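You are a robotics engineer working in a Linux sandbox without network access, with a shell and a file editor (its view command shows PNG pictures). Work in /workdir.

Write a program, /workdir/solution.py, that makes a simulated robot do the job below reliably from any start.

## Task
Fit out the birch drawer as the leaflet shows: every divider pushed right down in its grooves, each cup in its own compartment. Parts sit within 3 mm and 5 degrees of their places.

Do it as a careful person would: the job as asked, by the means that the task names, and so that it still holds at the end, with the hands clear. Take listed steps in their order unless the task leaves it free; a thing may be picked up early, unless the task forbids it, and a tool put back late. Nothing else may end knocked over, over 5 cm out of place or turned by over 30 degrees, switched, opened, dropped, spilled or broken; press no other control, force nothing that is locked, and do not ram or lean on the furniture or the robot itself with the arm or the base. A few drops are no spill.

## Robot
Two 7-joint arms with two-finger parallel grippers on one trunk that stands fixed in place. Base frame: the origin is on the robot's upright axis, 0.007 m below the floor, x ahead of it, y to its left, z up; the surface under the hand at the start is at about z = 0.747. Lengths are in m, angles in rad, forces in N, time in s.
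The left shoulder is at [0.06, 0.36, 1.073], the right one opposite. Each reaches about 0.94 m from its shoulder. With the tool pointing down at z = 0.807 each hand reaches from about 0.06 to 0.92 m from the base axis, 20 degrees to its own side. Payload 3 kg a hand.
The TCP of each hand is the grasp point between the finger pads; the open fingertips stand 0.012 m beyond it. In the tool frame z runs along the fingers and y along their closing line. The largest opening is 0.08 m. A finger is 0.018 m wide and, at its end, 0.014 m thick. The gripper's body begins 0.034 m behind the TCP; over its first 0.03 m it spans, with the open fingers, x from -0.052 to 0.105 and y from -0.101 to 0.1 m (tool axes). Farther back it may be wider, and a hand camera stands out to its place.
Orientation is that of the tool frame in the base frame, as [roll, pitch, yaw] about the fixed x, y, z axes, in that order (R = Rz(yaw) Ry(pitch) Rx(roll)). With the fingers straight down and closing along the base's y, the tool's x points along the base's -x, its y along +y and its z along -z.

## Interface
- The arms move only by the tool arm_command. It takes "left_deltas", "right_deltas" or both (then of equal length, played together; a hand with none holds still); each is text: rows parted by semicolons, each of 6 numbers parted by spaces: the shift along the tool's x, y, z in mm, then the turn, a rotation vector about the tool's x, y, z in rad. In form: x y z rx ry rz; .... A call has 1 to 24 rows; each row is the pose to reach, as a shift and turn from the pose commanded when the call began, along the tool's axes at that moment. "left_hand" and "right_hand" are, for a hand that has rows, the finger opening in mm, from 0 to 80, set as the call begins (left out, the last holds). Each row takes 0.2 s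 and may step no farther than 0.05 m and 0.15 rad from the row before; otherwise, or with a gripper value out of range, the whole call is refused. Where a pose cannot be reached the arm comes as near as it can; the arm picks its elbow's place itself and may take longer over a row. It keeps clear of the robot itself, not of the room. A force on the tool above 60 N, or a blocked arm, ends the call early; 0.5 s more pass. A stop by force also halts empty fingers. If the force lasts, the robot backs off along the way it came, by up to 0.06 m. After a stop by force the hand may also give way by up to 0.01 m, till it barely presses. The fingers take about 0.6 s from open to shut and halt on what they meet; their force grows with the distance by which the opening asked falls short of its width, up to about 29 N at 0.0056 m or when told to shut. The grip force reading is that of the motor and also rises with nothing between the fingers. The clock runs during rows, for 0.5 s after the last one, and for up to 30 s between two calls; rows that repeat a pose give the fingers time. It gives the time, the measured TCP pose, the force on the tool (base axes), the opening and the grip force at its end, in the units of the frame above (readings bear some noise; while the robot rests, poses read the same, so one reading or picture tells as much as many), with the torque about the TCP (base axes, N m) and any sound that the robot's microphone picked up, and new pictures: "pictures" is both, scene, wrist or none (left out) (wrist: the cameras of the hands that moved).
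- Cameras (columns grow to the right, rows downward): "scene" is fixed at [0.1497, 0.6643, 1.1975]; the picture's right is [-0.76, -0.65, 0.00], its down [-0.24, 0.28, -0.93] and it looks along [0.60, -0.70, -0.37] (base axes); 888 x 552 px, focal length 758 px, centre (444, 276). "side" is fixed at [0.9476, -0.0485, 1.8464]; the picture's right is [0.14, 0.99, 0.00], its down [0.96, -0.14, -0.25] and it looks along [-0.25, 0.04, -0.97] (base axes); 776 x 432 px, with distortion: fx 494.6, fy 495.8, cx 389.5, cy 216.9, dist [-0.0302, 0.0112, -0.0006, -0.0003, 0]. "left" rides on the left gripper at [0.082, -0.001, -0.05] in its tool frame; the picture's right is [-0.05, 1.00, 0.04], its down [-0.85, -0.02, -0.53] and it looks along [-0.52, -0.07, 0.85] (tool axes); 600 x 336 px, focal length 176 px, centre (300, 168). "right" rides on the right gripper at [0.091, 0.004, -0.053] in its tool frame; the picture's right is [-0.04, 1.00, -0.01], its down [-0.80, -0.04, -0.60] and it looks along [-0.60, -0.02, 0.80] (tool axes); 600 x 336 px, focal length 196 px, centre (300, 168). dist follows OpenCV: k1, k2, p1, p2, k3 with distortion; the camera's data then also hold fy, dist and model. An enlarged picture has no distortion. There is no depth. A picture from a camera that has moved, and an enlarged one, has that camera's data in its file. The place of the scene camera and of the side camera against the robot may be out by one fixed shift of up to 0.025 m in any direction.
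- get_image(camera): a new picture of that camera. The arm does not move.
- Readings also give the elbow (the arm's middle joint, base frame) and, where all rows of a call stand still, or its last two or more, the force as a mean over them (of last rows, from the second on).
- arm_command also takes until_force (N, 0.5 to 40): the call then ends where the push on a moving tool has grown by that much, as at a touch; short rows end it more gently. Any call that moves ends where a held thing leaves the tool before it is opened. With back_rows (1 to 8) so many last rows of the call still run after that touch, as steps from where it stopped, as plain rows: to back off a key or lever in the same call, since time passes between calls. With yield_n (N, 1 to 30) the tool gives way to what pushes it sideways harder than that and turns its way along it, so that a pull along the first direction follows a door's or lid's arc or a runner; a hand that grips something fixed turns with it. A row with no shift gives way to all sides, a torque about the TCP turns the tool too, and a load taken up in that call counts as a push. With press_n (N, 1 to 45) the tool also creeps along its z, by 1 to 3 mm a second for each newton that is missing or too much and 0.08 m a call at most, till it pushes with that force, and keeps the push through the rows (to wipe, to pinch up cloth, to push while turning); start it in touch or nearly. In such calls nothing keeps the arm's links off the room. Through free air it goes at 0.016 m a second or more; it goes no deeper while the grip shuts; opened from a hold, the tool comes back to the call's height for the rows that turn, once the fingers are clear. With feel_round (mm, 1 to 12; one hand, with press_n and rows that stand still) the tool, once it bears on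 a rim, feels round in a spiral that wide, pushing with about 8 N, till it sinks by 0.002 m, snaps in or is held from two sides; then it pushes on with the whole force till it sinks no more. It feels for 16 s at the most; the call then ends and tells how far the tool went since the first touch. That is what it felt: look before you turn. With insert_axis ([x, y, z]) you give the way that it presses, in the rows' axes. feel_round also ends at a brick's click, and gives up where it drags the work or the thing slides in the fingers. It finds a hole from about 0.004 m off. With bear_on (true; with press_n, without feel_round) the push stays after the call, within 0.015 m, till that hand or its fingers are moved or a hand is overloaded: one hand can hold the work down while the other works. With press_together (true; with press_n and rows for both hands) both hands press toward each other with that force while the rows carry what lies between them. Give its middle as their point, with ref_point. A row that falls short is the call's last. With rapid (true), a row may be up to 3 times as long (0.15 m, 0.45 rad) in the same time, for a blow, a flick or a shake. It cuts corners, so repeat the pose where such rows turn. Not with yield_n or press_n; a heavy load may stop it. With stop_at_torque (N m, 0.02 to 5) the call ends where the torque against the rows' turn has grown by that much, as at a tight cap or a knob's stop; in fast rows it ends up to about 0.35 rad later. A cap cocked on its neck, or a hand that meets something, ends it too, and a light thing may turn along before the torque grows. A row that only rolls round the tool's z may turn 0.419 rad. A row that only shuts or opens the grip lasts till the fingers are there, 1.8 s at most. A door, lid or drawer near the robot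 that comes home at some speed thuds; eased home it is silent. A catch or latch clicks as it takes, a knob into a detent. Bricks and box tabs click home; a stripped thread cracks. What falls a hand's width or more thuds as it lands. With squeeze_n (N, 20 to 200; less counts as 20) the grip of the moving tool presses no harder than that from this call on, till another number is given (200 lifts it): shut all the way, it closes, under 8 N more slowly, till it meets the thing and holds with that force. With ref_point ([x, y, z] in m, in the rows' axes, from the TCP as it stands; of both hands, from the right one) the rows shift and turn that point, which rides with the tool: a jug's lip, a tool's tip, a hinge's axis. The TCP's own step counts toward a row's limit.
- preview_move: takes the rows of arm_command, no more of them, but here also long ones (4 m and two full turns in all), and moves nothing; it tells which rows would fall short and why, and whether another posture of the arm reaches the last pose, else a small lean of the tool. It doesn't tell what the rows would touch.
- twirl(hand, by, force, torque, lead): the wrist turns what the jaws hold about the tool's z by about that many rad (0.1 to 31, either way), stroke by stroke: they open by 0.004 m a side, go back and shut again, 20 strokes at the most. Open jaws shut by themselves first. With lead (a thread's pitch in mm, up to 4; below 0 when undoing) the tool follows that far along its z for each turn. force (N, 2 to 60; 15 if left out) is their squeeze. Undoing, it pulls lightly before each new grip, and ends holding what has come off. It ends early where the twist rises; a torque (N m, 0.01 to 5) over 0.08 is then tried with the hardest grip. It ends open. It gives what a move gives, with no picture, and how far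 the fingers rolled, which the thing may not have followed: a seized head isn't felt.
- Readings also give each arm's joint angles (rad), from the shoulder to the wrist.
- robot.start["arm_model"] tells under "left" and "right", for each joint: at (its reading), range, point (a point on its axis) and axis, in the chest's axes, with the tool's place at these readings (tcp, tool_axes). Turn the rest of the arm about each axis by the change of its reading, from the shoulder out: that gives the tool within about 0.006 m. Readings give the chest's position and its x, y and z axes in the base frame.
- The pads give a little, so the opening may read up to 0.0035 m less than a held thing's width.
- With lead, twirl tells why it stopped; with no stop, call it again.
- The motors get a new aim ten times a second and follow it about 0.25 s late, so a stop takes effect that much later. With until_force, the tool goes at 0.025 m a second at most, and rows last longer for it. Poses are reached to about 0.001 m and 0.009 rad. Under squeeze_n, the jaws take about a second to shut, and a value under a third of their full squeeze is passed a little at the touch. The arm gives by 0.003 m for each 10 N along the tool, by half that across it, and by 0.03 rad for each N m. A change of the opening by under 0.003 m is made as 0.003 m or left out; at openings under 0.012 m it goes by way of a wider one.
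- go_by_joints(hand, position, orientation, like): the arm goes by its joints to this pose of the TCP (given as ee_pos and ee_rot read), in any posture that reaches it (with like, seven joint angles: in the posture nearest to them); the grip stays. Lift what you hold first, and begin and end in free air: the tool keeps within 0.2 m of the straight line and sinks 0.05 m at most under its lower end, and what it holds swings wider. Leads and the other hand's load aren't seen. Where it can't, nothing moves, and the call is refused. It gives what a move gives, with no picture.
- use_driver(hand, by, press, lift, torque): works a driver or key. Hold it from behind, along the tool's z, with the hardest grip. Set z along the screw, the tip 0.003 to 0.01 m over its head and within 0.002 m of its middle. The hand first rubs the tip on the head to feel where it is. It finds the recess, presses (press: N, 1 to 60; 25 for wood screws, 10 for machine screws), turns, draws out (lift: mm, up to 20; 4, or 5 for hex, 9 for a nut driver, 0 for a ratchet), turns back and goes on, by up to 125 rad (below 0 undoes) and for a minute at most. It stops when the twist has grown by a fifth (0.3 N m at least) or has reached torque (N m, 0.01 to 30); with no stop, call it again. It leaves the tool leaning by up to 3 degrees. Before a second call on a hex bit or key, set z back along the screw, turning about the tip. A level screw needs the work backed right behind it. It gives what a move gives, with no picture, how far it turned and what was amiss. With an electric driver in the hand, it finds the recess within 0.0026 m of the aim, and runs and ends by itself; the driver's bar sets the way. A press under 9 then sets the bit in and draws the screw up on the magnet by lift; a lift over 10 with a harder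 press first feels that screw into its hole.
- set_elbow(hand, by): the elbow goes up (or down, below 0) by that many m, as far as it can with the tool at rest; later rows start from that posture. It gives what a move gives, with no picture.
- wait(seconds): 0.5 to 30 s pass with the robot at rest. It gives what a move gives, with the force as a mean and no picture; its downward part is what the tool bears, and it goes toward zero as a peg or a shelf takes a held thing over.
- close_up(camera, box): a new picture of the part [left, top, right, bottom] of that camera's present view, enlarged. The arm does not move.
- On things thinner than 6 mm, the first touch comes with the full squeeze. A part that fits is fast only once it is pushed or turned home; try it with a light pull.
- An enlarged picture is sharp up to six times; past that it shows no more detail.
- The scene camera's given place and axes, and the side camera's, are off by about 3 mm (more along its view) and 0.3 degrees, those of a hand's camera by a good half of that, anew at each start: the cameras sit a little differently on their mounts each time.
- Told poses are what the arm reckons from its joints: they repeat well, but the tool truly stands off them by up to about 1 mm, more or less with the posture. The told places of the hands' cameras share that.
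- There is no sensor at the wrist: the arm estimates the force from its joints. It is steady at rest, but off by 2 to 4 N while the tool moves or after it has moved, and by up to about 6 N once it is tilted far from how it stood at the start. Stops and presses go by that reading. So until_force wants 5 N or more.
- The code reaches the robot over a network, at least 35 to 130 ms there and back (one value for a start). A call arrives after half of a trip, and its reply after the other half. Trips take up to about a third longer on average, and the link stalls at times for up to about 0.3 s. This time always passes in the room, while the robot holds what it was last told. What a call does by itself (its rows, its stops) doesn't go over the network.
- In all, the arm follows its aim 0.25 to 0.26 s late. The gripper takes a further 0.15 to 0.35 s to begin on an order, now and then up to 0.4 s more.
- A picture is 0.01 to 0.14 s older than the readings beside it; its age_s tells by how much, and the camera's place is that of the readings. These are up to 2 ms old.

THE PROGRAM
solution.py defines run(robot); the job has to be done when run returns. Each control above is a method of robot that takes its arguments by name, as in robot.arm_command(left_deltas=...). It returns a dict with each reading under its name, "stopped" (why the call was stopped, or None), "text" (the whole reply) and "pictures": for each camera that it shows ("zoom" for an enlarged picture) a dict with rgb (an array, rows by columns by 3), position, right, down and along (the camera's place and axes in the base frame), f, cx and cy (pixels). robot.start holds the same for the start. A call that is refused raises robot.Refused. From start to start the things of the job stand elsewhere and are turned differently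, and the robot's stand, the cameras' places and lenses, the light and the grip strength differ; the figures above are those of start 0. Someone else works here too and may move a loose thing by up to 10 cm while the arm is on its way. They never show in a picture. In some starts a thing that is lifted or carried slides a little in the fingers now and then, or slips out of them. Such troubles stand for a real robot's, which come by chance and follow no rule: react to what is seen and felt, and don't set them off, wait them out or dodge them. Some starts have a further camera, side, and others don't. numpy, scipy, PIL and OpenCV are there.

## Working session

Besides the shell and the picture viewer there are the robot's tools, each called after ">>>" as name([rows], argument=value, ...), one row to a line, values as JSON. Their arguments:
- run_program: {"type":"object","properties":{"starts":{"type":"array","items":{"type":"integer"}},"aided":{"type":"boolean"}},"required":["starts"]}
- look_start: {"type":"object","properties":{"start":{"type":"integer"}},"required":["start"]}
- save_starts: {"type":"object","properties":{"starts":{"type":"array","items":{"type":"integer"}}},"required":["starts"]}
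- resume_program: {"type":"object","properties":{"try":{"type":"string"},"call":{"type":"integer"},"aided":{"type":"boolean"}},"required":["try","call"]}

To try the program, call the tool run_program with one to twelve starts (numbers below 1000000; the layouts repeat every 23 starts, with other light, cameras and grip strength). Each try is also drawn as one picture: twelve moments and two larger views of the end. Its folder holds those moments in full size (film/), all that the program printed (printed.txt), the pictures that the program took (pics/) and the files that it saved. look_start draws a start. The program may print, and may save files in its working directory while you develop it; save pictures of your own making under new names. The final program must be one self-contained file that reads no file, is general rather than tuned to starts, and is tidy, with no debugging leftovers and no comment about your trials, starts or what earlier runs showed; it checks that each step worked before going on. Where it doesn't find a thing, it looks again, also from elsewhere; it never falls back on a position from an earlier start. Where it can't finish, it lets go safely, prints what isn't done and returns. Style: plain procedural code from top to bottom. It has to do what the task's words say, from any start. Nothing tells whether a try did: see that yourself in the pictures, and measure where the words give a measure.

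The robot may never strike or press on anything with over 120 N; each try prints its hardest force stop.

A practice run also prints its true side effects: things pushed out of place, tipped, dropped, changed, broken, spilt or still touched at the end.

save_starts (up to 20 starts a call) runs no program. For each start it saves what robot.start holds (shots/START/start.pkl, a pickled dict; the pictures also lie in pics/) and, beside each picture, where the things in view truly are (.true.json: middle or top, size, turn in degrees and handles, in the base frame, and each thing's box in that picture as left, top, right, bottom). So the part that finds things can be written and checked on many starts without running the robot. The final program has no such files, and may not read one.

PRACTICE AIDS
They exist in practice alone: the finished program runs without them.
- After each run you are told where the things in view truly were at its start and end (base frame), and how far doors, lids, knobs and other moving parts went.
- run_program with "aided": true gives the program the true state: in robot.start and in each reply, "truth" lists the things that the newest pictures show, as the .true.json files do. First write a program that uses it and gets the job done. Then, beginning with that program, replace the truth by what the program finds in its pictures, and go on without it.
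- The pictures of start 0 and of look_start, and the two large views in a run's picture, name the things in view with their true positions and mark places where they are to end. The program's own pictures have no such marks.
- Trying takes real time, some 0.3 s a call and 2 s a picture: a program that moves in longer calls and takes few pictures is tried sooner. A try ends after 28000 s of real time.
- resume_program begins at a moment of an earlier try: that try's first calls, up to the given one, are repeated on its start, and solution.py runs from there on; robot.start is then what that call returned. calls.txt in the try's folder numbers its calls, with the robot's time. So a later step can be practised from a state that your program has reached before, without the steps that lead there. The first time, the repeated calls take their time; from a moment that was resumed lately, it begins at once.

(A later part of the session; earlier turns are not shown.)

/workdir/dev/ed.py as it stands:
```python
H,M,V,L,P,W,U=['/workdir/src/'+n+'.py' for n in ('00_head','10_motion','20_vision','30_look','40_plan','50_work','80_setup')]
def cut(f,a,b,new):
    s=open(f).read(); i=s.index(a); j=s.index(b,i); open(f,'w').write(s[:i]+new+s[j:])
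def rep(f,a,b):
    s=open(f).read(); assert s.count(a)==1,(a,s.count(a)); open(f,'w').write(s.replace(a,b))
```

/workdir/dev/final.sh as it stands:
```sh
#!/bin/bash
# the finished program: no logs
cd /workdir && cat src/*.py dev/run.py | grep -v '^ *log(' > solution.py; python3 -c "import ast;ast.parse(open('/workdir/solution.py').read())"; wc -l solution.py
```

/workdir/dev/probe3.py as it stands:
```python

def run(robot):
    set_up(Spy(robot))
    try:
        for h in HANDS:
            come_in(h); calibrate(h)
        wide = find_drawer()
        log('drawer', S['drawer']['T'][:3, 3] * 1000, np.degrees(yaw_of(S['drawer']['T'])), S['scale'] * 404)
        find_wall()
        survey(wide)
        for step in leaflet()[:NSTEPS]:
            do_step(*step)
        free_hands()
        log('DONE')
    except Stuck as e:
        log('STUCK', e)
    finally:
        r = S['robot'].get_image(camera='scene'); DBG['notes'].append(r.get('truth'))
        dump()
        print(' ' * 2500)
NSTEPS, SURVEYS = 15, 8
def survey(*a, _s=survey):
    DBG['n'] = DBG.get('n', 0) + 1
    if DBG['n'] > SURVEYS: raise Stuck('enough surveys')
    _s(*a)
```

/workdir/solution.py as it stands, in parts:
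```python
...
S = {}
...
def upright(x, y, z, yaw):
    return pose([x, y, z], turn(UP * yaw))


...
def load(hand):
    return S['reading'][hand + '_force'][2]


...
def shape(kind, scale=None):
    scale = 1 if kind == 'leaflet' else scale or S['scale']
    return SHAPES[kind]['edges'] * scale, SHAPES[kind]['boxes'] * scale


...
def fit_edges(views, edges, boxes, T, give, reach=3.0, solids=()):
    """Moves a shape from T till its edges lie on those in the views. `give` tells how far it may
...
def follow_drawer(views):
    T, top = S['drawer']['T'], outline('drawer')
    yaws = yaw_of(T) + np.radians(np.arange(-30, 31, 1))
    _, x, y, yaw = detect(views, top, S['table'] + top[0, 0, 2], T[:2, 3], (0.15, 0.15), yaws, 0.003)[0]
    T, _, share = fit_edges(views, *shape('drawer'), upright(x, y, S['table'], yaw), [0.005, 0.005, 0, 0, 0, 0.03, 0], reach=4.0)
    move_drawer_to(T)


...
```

```bash
cd /workdir && sed -n 1480,1860p solution.py
```

```text
    for end in (1, -1):
        point = carry(S['drawer']['T'] @ place, [end * LENGTH[kind] / 2 * scale, 0, 0])
        seat = (point, (DRAWER_HEIGHT - FLOOR) * scale)
        for host in fitted():
            if host['kind'] in ('rail', 'grooved'):
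                local = carry(inv(S['drawer']['T'] @ host['place']), point)
                if abs(local[1]) < THICK / 2 and abs(local[0]) < LENGTH[host['kind']] / 2 * scale:
                    seat = (carry(host['T'], local), HEIGHT * scale)
        found.append(seat)
    return found


def measure_drawer(views):
    """Fits the drawer anew, and in it the dividers that have grooves."""
    before = S['drawer']['T']
    solids = [solid(thing) for thing in S['things']]
    T = best_shift(views, *shape('drawer'), before, lattice([0.008, 0.008, 0], 0.0006), solids)[1]
    T, _, share = fit_edges(views, *shape('drawer'), T, [0.003, 0.003, 0.002, 0.003, 0.003, 0.02, 0], reach=4.0, solids=solids)
    need(share > 0.55, 'the drawer is not where it was')
    move_drawer_to(T)
    for thing in fitted():
        if thing['kind'] in ('rail', 'grooved'):
            thing['T'] = fit_edges(views, *shape(thing['kind']), thing['T'], [0.0005, 0.0005, 0, 0, 0, 0.003, 0],
                                   solids=solids_but(thing))[0]


def register(views):
    """Corrects the place of the camera that took these views by how they show the drawer."""
    drawer = S['drawer']
    edges = np.concatenate([carry(inv(drawer['T']) @ thing['T'], shape(thing['kind'])[0])
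                            for thing in [drawer] + fitted() if thing['kind'] in ('drawer', 'rail', 'grooved')])
    boxes, solids = shape('drawer')[1], [solid(thing) for thing in S['things']]
    across = lattice([0.006, 0.006, 0], 0.0004) @ (inv(drawer['T']) @ views[0]['eye'])[:3, :3].T
    T = best_shift(views, edges, boxes, drawer['T'], across, solids)[1]
    T, _, share = fit_edges(views, edges, boxes, T, [0.001] * 3 + [0.002] * 3 + [0], solids=solids)
    for view in views:
        view['eye'] = drawer['T'] @ inv(T) @ view['eye']


def side_views(hand, thing):
    """The idle hand's views of a thing and of the drawer under it, the nearer end first."""
    T, kind = thing['T'], thing['kind']
    points = corners(kind, T, 0.012)
    points = np.concatenate([points + UP * 0.005, np.c_[points[:, :2], np.full(8, S['table'] + 0.04)]])
    near = carry(inv(T), points)[:, 0] * (inv(T) @ tool(other(hand)))[0, 3] > 0
    views = [snap(other(hand), part, 5.0) for part in ([points[near], points[~near]] if kind == 'rail' else [points])]
    for view in views:
        view['blinds'].append((tool(hand), hand_boxes(opening(hand))))
    register(views)
    return views


def measure_part(thing, guess, own, side, play):
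    """Fits a part near the guess: across by the working hand's views, if any, along and in height by the idle hand's. True if it is seen."""
    edges, boxes = shape(thing['kind'])
    solids = solids_but(thing)
    turns = np.arange(-round(play / 0.001), round(play / 0.001) + 1) * 0.001 / edges[..., 0].max()
    middle = pose(UP * 0.03)
    T = max((best_shift(side, edges, boxes, guess @ pose(UP * 0.03, turn([0, angle, 0])) @ inv(middle),
                        lattice([play, 0, play], 0.0006), solids) for angle in turns), key=lambda trial: trial[0])[1]
    if thing['kind'] == 'cup':
        T, _, share = fit_edges(own + side, edges, boxes, T, [0.003, 0.003, 0.003, 0.05, 0.05, 0, 0], reach=5.0, solids=solids)
    else:
        T = fit_edges(own, edges, boxes, T, [0, 0.0004, 0, 0.002, 0, 0.004, 0], solids=solids)[0]
        T, _, share = fit_edges(side, edges, boxes, T, [0.002, 0, 0.002, 0, 0.02, 0, 0], solids=solids)
        if len(side) > 1:
            T = best_shift(side[:1], edges, boxes, T, lattice([0.003, 0, 0], 0.0001), solids)[1]
    if share > 0.4:
        thing['T'] = T
    return share > 0.4


def measure_held(hand, thing, own):
    """Finds how a thing sits in the fingers."""
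    need(holds(hand, thing['span']), 'the part slipped out')
    T = own[0]['tool'] if own else tool(hand)
    thing['T'] = T @ thing['held']
    side = side_views(hand, thing)
    need(any(measure_part(thing, thing['T'], own, side, play) for play in (0.007, 0.02)), 'the part is not seen in the fingers')
    thing['held'] = inv(T) @ thing['T']


def hover(hand, thing, place):
    """Holds a thing over its place, with the idle hand looking on, and measures both."""
    goal = shifted(S['drawer']['T'] @ place, UP * ((DRAWER_HEIGHT - FLOOR) * S['scale'] + 0.018))
    need(travel(hand, goal @ inv(thing['held']), carrying_height()))
    watch(other(hand), goal)
    thing['T'] = tool(hand) @ thing['held']
    own = [snap(hand)]
    measure_drawer(own)
    measure_held(hand, thing, own)


def push_down(hand, goal):
    """Pushes on, bit by bit, till the tool is at the goal or bears as much as it may; then eases off."""
    for _ in range(30):
        way = tool(hand)[2, 3] - goal[2, 3]
        stride = min(max(way, 0) + 0.003, (HARDEST_PUSH - norm(S['reading'][hand + '_force'])) / ARM_STIFFNESS)
        if stride < 0.001 or not move(hand, at_height(goal, S['aim'][hand][2, 3] - stride), step=0.0025, rest=1, touching=True):
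            break
        if way < 0.0015:
            break
    move(hand, at_height(goal, tool(hand)[2, 3]), step=0.006, rest=1, touching=True)


def enter_grooves(hand, thing, place, scope):
    """Feels first one end of a board, then the other, into its groove, and slides it down. True if it went in."""
    half = LENGTH[thing['kind']] / 2 * S['scale']
    ends = np.array([[half, 0, 0], [-half, 0, 0]])
    (front, front_height), (back, back_height) = seats(thing['kind'], place)
    goal = S['drawer']['T'] @ place
    goal = tipped(goal, half, *(carry(inv(goal), [front, back]) - ends))
    sways = scope * (0.001 + 0.013 * half) * np.array([0] + [1, 1, -1, -1] * 3 + [0])
    depths, nudge = np.linspace(-0.001, 0.0035, len(sways)), scope * 0.0014
    if back_height > front_height:
        half = -half
    high, low = max(front_height, back_height), min(front_height, back_height)
    raised = max(high, low + 0.006)

    def at(along, lead, trail, lead_sway=0.0, trail_sway=0.0):
        along *= np.sign(half)
        return tipped(goal, half, [along, lead_sway, min(lead, trail)], [along, trail_sway, trail]) @ inv(thing['held'])

    need(move(hand, at(-nudge, high + 0.002, raised + 0.002), rest=1))
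    lead_down = [at(-nudge, high - depth, raised - depth, lead_sway=sway) for sway, depth in zip(sways, depths)]
    lead_in = [at(along, high - depths[-1], raised - depths[-1], lead_sway=sway / 2)
               for sway, along in zip(sways[5:], np.linspace(-nudge, nudge, 9))]
    need(move(hand, *lead_down, *lead_in, touching=True))
    trail_down = [at(nudge, high - depths[-1], low - depth, trail_sway=sway) for sway, depth in zip(sways, depths)]
    need(move(hand, at(nudge, high - depths[-1], low + 0.0025), *trail_down, at(nudge / 2, high, low - 0.005), touching=True))
    measure_held(hand, thing, [])
    if carry(inv(goal) @ thing['T'], ends)[:, 2].max() > low - 0.002:
        return False
    move(hand, at(0, high, low - 0.008), at(0, high, 0), step=0.004, until_force=12, touching=True)
    push_down(hand, at(0, high, 0))
    thing['T'] = tool(hand) @ thing['held']
    return True


def press(hand, thing, goal, along, depth):
    """With the shut fingertips, that far along from a board's middle, pushes it towards the goal by that depth at most.
    True if it is felt to be right down there."""
    yaw, pitch = choices([0, np.pi], np.arange(-8, 9) / 10)
    top = carry(goal, [along, 0, HEIGHT * S['scale']])
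    seated = pose(top + UP * (tip_depth(pitch)[:, None] + 0.0018), tool_axes(yaw_of(goal) + yaw, pitch))
    around = solids_but(thing) + [(shifted(goal, UP * 0.002), shape(thing['kind'])[1])]
    blocked = np.array([clearance(carry(T, hand_points(hand, 0)), around) < -0.001 for T in seated])
    costs = strain(hand, seated) + 4 * abs(pitch) - 2 * seated[:, :3, 1] @ tool(hand)[:3, 1] + 100 * blocked
    if costs.min() > 100:
        return False
    seated = seated[costs.argmin()]
    above = at_height(seated, corners(thing['kind'], thing['T'])[:, 2].max() + 0.045)
    need(travel(hand, above, above[2, 3], width=0, rest=3))
    move(hand, seated, step=0.004, until_force=8, touching=True)
    push_down(hand, at_height(seated, max(seated[2, 3], tool(hand)[2, 3] - depth)))
    felt = tool(hand)[2, 3] - seated[2, 3]
    thing['T'] = shifted(goal, UP * felt)
    need(move(hand, above, step=0.02, rest=1))
    return felt < 0.0017


def press_home(hand, thing, place):
    """Presses a board that is in its grooves till it is seen and felt to be right down."""
    goal, half = S['drawer']['T'] @ place, LENGTH[thing['kind']] / 2 * S['scale']
    for attempt in range(8):
        views = side_views(hand, thing)
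        guesses = [(thing['T'], 0.008)] + [(shifted(goal, UP * z), 0.012) for z in (0.008, 0.02, 0.032)]
        need(any(measure_part(thing, guess, [], views, play) for guess, play in guesses), 'the divider is not seen in its grooves')
        proud = carry(inv(goal) @ thing['T'], [[half, 0, 0], [-half, 0, 0]])[:, 2]
        if attempt or abs(proud).max() > 0.0015:
            # A tight divider goes down more easily end by end.
            higher = np.copysign(0.6 * half, proud[0] - proud[1])
            press(hand, thing, goal, higher, np.ptp(proud) + 0.004)
            press(hand, thing, goal, -higher, 0.008)
        if press(hand, thing, goal, 0, HEIGHT) and (proud.max() < 0.0015 + 0.0005 * attempt or attempt > 3):
            thing.update(T=goal, place=place)
            return
    raise Stuck('a divider does not go right down')


def fit_divider(hand, thing, place):
    for scope in (1.0, 1.0, 1.6):
        hover(hand, thing, place)
        if enter_grooves(hand, thing, place, scope):
            let_go(hand, thing)
            need(lift(hand, 0.055))
            return press_home(hand, thing, place)
    raise Setback('the divider did not enter its grooves')


def fit_cup(hand, thing, place):
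    hover(hand, thing, place)
    goal = S['drawer']['T'] @ place @ inv(thing['held'])
    need(move(hand, shifted(goal, UP * 0.066), shifted(goal, UP * 0.005), step=0.005, until_force=8), 'the cup met something')
    move(hand, goal, step=0.001, until_force=6, touching=True)
    thing['T'] = S['drawer']['T'] @ place
    let_go(hand, thing)
    lift(hand, 0.06)
    views = [snap(hand)]
    measure_drawer(views)
    need(relocate(views, thing, 0.006), 'the cup is not seen in its compartment')
    if norm((thing['T'] - S['drawer']['T'] @ place)[:2, 3]) < 0.0018:
        thing['place'] = place


def slid():
    return (S['drawer']['T'][:3, 3] - S['home']) * [1, 1, 0]


def slide_drawer(shift):
    """Takes the drawer by its near wall and slides it over the table."""
    def grip():
        T = upright(*S['drawer']['T'][:3, 3], wrap(yaw_of(S['drawer']['T']), np.pi))
        return T @ pose(np.array([(WALL - DRAWER_DEPTH) / 2, 0, DRAWER_HEIGHT - 0.012]) * S['scale'], tool_axes(-side_of(hand) * np.pi / 2))

    hand = HANDS[int(S['drawer']['T'][1, 3] < 0)]
    park(other(hand))
    need(travel(hand, shifted(grip(), UP * 0.08), carrying_height(), width=0.04, rest=2))
    measure_drawer([snap(hand)])
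    need(move(hand, shifted(grip(), UP * 0.04), grip(), until_force=8), 'the hand met something')
    set_fingers(hand, 0)
    move(hand, shifted(grip(), shift), step=0.005, until_force=25, touching=True)
    set_fingers(hand, 0.04)
    lift(hand)
    follow_drawer(look_down([S['drawer']['T'][:2, 3] + shift[:2] + (0, y) for y in (0.11, -0.11)]))


def pull_drawer():
    """Draws the drawer nearer, which makes room for the hand behind it. False if it is as near as it may come."""
    T = S['drawer']['T']
    way = min(corners('drawer', T)[:, 0].min() - NEAREST - 0.055, 0.08)
    if way < 0.02:
        return False
    points, solids = carry(T, box_points(shape('drawer')[1][:1]) + UP * 0.02), [solid(thing) for thing in loose()]
    shifts = [turn(UP * (wrap(yaw_of(T), np.pi) + angle)) @ [-way, 0, 0] for angle in (0, 0.1, -0.1, 0.2, -0.2, 0.4, -0.4)]
    slide_drawer(max(shifts, key=lambda shift: clearance(np.r_[points + shift / 2, points + shift], solids, 0.03)))
    return True


def relay_plan(thing, limit):
    """A way to bring a thing to where it can be taken better."""
    kind, standing, lying = thing['kind'], rest_places(thing)[:3], rest_places(thing, True)
    if kind != 'cup':
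        ways = [(edge_grips(kind), standing), (flat_grips(kind), None)] + [(lengthwise_grips(), standing + lying)] * (kind == 'short')
    else:
        lying = [T for T in lying if not stands(thing['T']) and best_plan(thing, body_grips(), standing, limit - 8, T)]
        ways = (rim_grips(0.3), standing), (body_grips(), standing), (body_grips(), lying), (end_grips(), lying), (rim_grips(0.9, 0.9), standing)
    for grips, places in ways:
        plan = best_plan(thing, grips, places, limit)
        if plan:
            return plan


def relay(thing, limit):
    plan = relay_plan(thing, limit)
    if plan and take(thing, plan):
        if 'goal' in plan:
            set_down(plan['hand'], thing, plan['goal'])
        else:
            stand_up(plan['hand'], thing)
    return bool(plan)


def make_room(thing):
    """Moves the drawer away from a part behind it, or else a lying board away from what hems it in. False if neither can be done."""
    x, y, _ = thing['T'][:3, 3] - S['drawer']['T'][:3, 3]
    if x > max(0.6 * abs(y), DRAWER_DEPTH / 2) and pull_drawer():
        return True
    if thing['kind'] != 'cup' and (thing['T'][2, 1] > 0.8 or in_drawer(thing['kind'], thing['T'])) and drag(thing):
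        survey()
        return True
    return False


def in_grooves(thing, goal):
    ends = np.outer([1, -1], [LENGTH[thing['kind']] / 2 * S['scale'], 0, 0])
    return (abs(carry(inv(goal) @ thing['T'], ends) - ends) < [0.003, 0.002, HEIGHT * S['scale'] - 0.003]).all()


def bring(name, kind, place):
    """Brings a part to its place or, if no grip serves for that, a step nearer to it."""
    parts = sorted((thing for thing in loose() if thing['name'] in (name, kind)), key=lambda thing: thing['T'][0, 3])
    need(parts, 'it is not seen')
    for thing in parts:
        for goal in alike(thing, S['drawer']['T'] @ place):
            if kind != 'cup' and in_grooves(thing, goal):
                hand = HANDS[int(goal[1, 3] < 0)]
                park(hand)
                watch(other(hand), goal)
                return press_home(hand, thing, inv(S['drawer']['T']) @ goal)
    for thing in parts:
        if in_drawer(kind, thing['T']) and not (kind == 'cup' and stands(thing['T'])):
            return need(relay(thing, 14) or make_room(thing) or relay(thing, 30), 'there is no way to get it out of the drawer')
        if not stands(thing['T']) and (relay(thing, 14) or make_room(thing)):
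            return
    standing = [thing for thing in parts if stands(thing['T'])]
    for thing in standing:
        plan = best_plan(thing, rim_grips(0.3) if kind == 'cup' else edge_grips(kind), [S['drawer']['T'] @ place], 3.5)
        if plan:
            if take(thing, plan):
                (fit_cup if kind == 'cup' else fit_divider)(plan['hand'], thing, inv(S['drawer']['T']) @ plan['goal'])
            return park(other(plan['hand']))
    if not any(relay(thing, 14) for thing in standing) and not any(map(make_room, standing)):
        need(any(relay(thing, 30) for thing in parts), 'there is no way to take it')


def free_hands():
    """Puts down whatever is held, and takes both hands out of the way."""
    for thing in S['things']:
        if 'held' in thing and holds(thing['hand'], thing['span']):
            hand = thing['hand']
            park(other(hand))
            try:
                put_away(hand, thing)
            except Setback:
                if holds(hand, thing['span']):
                    move(hand, at_height(S['aim'][hand], S['table'] + 0.02), until_force=6)
                    let_go(hand, thing)
        thing.pop('held', None)
    for hand in sorted(HANDS, key=lambda hand: tool(hand)[0, 3]):
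        if opening(hand) < 0.014:
            set_fingers(hand, 0.02)
        park(hand)


def do_step(name, kind, place):
    count, setbacks = len(fitted()), 0
    for _ in range(20):
        try:
            if len(fitted()) == count:
                bring(name, kind, place)
            elif norm(slid()) > 0.02:
                slide_drawer(-slid())
            else:
                return
        except Setback as setback:
            setbacks += 1
            if setbacks > 7:
                break
            print('%s: %s; looking again.' % (name, setback))
            free_hands()
            survey()
    raise Stuck('the %s could not be fitted' % name)


def set_up(robot):
    start = robot.start
    chest = pose(start['chest position'], np.array(start['chest axes']).T)
    S.clear()
    S.update(robot=robot, reading=start, shoulder={}, aim={}, trust={}, overloads={}, camera={}, things=[], failed=[], empty=[], dragged=[],
             hues={}, typical={}, table=TABLE, random=np.random.default_rng(0), home=np.zeros(3), wall=np.array([0, 1, 0, 10]))
    for hand in HANDS:
        picture = start['pictures'][hand]
        mount = inv(tool(hand)) @ eye_of(picture)
        S['camera'][hand] = {'told': mount, 'mount': mount, 'f': picture['f'], 'size': np.array(picture['rgb'].shape[1::-1], float),
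                             'centre': np.array([picture['cx'], picture['cy']])}
        S['shoulder'][hand] = carry(chest, start['arm_model'][hand]['point'][0])
        S['aim'][hand], S['trust'][hand], S['overloads'][hand] = tool(hand), 2, 0


def run(robot):
    set_up(robot)
    steps = []
    try:
        for hand in HANDS:
            come_in(hand)
            calibrate(hand)
        wide = find_drawer()
        find_wall()
        survey(wide)
        steps = leaflet()
        while steps:
            do_step(*steps[0])
            del steps[0]
    except (Stuck, robot.Refused) as trouble:
        print('Stopped: %s. Not done: %s.' % (trouble, ', '.join(step[0] for step in steps) or 'every step'))
    try:
        free_hands()
    except (Stuck, robot.Refused) as trouble:
        print('The hands are not clear: %s.' % trouble)
```

```bash
cd /workdir && cat > dev/lint.py <<'E'
import ast,builtins,sys,symtable
src=open('/workdir/solution.py').read()
t=ast.parse(src)
top=set()
for n in t.body:
    if isinstance(n,(ast.FunctionDef,ast.ClassDef)): top.add(n.name)
    elif isinstance(n,(ast.Import,ast.ImportFrom)):
        for a in n.names: top.add((a.asname or a.name).split('.')[0])
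    elif isinstance(n,ast.Assign):
        for x in n.targets:
            for m in ast.walk(x):
                if isinstance(m,ast.Name): top.add(m.id)
used=set()
def walk(st):
    for s in st.get_symbols():
        if s.is_global() and s.is_referenced():
            used.add(s.get_name())
            if s.get_name() not in top and not hasattr(builtins,s.get_name()): print('undefined',s.get_name(),'in',st.get_name())
        if st.get_type()=='function' and s.is_local() and not s.is_referenced() and s.get_name()!='_':
            def usedin(c,n): return any((x.get_name()==n and x.is_free()) for x in c.get_symbols()) or any(usedin(d,n) for d in c.get_children())
            if not any(usedin(c,s.get_name()) for c in st.get_children()) and not s.get_name().startswith('.'): print('unused local',s.get_name(),'in',st.get_name())
    for c in st.get_children(): walk(c)
walk(symtable.symtable(src,'s','exec'))
print('unused globals',top-used)
print('max line',max(map(len,src.splitlines())))
E
python3 dev/lint.py
```

```text
unused local width in finger_boxes
unused local parts in finger_boxes
unused local step in lattice
unused local floor in learn_colours
unused local blend in weigh_colours
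unused local usual in weigh_colours
unused local rim in blueness
unused local views in name_cups
unused local views in sunken_poses
unused local give in sunken_poses
unused local share in follow_drawer
unused local spacing in box_points
unused local thing in others
unused local goal in alike
unused local free in alike
unused local farthest in rest_places
unused local points in rest_places
unused local places in passing
unused local share in register
unused local around in press
unused globals {'run', 'load'}
max line 152
```

```bash
cd /workdir && grep -n "load(" src/*.py dev/debug.py dev/probe3.py | head; grep -n "share" src/30_look.py src/50_work.py | grep -n "log(" ; cat dev/build.sh; head -40 dev/debug.py
```

```text
src/10_motion.py:110:def load(hand):
4:src/30_look.py:79:        log('calib', hand, share, mm(told, S['camera'][hand]['mount']))
14:src/30_look.py:430:    log('   follow', mm(S['drawer']['T'], T), '%.2f' % share)
16:src/50_work.py:27:    log('   relocate', kind, mm(thing['T'], T), '%.2f' % share)
20:src/50_work.py:204:    log('   drawer', mm(before, T), '%.2f' % share)
23:src/50_work.py:222:    log('   register', mm(drawer['T'], T), '%.2f' % share)
26:src/50_work.py:255:    log('   part', mm(thing['T'], T), '%.2f' % share)
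#!/bin/bash
cd /workdir && cat src/*.py dev/debug.py ${1:-dev/probe3.py} > solution.py && python3 -m pyflakes solution.py 2>/dev/null; python3 -c "import ast;ast.parse(open('/workdir/solution.py').read())"


# ---- development hooks
import pickle, time, traceback
np.set_printoptions(precision=2, suppress=True, linewidth=200)
DBG = {'views': [], 'calls': 0, 'truth': {}, 'notes': []}
class Spy:
    def __init__(self, robot): self.r = robot; self.start = robot.start
    def __getattr__(self, name):
        f = getattr(self.r, name)
        if name == 'Refused': return f
        def call(**kw):
            r = f(**kw); DBG['calls'] += 1
            t = r.get('text', '')
            if name in ('arm_command', 'wait', 'go_by_joints'):
                extra = [l for l in t.split('\n') if l.strip() and not l.startswith(('time_s', 'left_', 'right_', 'chest', 'left joints', 'right joints', 'hardest', 'stops so far'))]
                if r.get('stopped') or len(' '.join(extra)) > DBG.get('plain', 0): log('REPLY', r.get('stopped'), ' | '.join(extra)[:300])
            if 'left_elbow' in r: DBG.setdefault('trace', []).append((DBG['calls'], name, kw, {k: v for k, v in r.items() if k not in ('pictures', 'truth')}, [f.name for f in traceback.extract_stack()[5:-1]]))
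            if 'truth' in r: DBG['last_truth'] = r['truth']
            return r
        return call
def log(*a): print('[%d]' % DBG['calls'], *a, flush=True)
_snap = snap
def snap(hand, *a, **k):
    v = _snap(hand, *a, **k)
    DBG['views'].append(dict({key: v[key] for key in ('f', 'centre', 'eye', 'tool', 'blinds')}, png=cv2.imencode('.png', v['image'].astype(np.uint8))[1], hand=hand, call=DBG['calls'],
                             by=traceback.extract_stack()[-2].name, width=opening(hand), truth=DBG.get('last_truth'),
                             state=dict(pickle.loads(pickle.dumps({key: S[key] for key in S if key not in ('robot', 'reading', 'typical', 'hues', 'first views')})), typical={}, hues=S['hues'])))
    return v
KIND = {'long drawer rail': 'rail', 'grooved divider': 'grooved', 'short divider': 'short'}
def things_from_truth(truth):
    out = []
    for t in truth:
        k = KIND.get(t['name'], 'cup' if 'organizer cup' in t['name'] else None)
        if k:
            z = S['table'] + (0 if k == 'cup' else RACK_FLOOR * S['scale'])
            out.append(dict(kind=k, name=t['name'].replace('organizer ', ''), T=upright(*t['centre'][:2], z, yaw_of(S['drawer']['T']) if k == 'cup' else np.radians(t['yaw']))))
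    return out
def dump():
    pickle.dump(dict(views=DBG['views'], notes=DBG['notes'], trace=DBG.get('trace'), model=S['robot'].start.get('arm_model'), truth=S['robot'].start.get('truth'), state={key: S[key] for key in S if key not in ('robot', 'reading', 'first views')}), open('data.pkl', 'wb'))
```

```bash
cd /workdir && python3 - <<'E'
exec(open('/workdir/dev/ed.py').read())
rep(M,"""def load(hand):
    return S['reading'][hand + '_force'][2]


""","")
rep(L,"""    T, _, share = fit_edges(views, *shape('drawer'), upright(x, y, S['table'], yaw), [0.005, 0.005, 0, 0, 0, 0.03, 0], reach=4.0)
    log('   follow', mm(S['drawer']['T'], T), '%.2f' % share)""","""    T = fit_edges(views, *shape('drawer'), upright(x, y, S['table'], yaw), [0.005, 0.005, 0, 0, 0, 0.03, 0], reach=4.0)[0]
    log('   follow', mm(S['drawer']['T'], T))""")
rep(W,"""    T, _, share = fit_edges(views, edges, boxes, T, [0.001] * 3 + [0.002] * 3 + [0], solids=solids)
    log('   register', mm(drawer['T'], T), '%.2f' % share)""","""    T = fit_edges(views, edges, boxes, T, [0.001] * 3 + [0.002] * 3 + [0], solids=solids)[0]
    log('   register', mm(drawer['T'], T))""")
E
bash dev/final.sh; python3 dev/lint.py | grep -v "unused local"; cp solution.py old/final_057.py
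```

```text
1855 solution.py
unused globals {'run'}
max line 152
```

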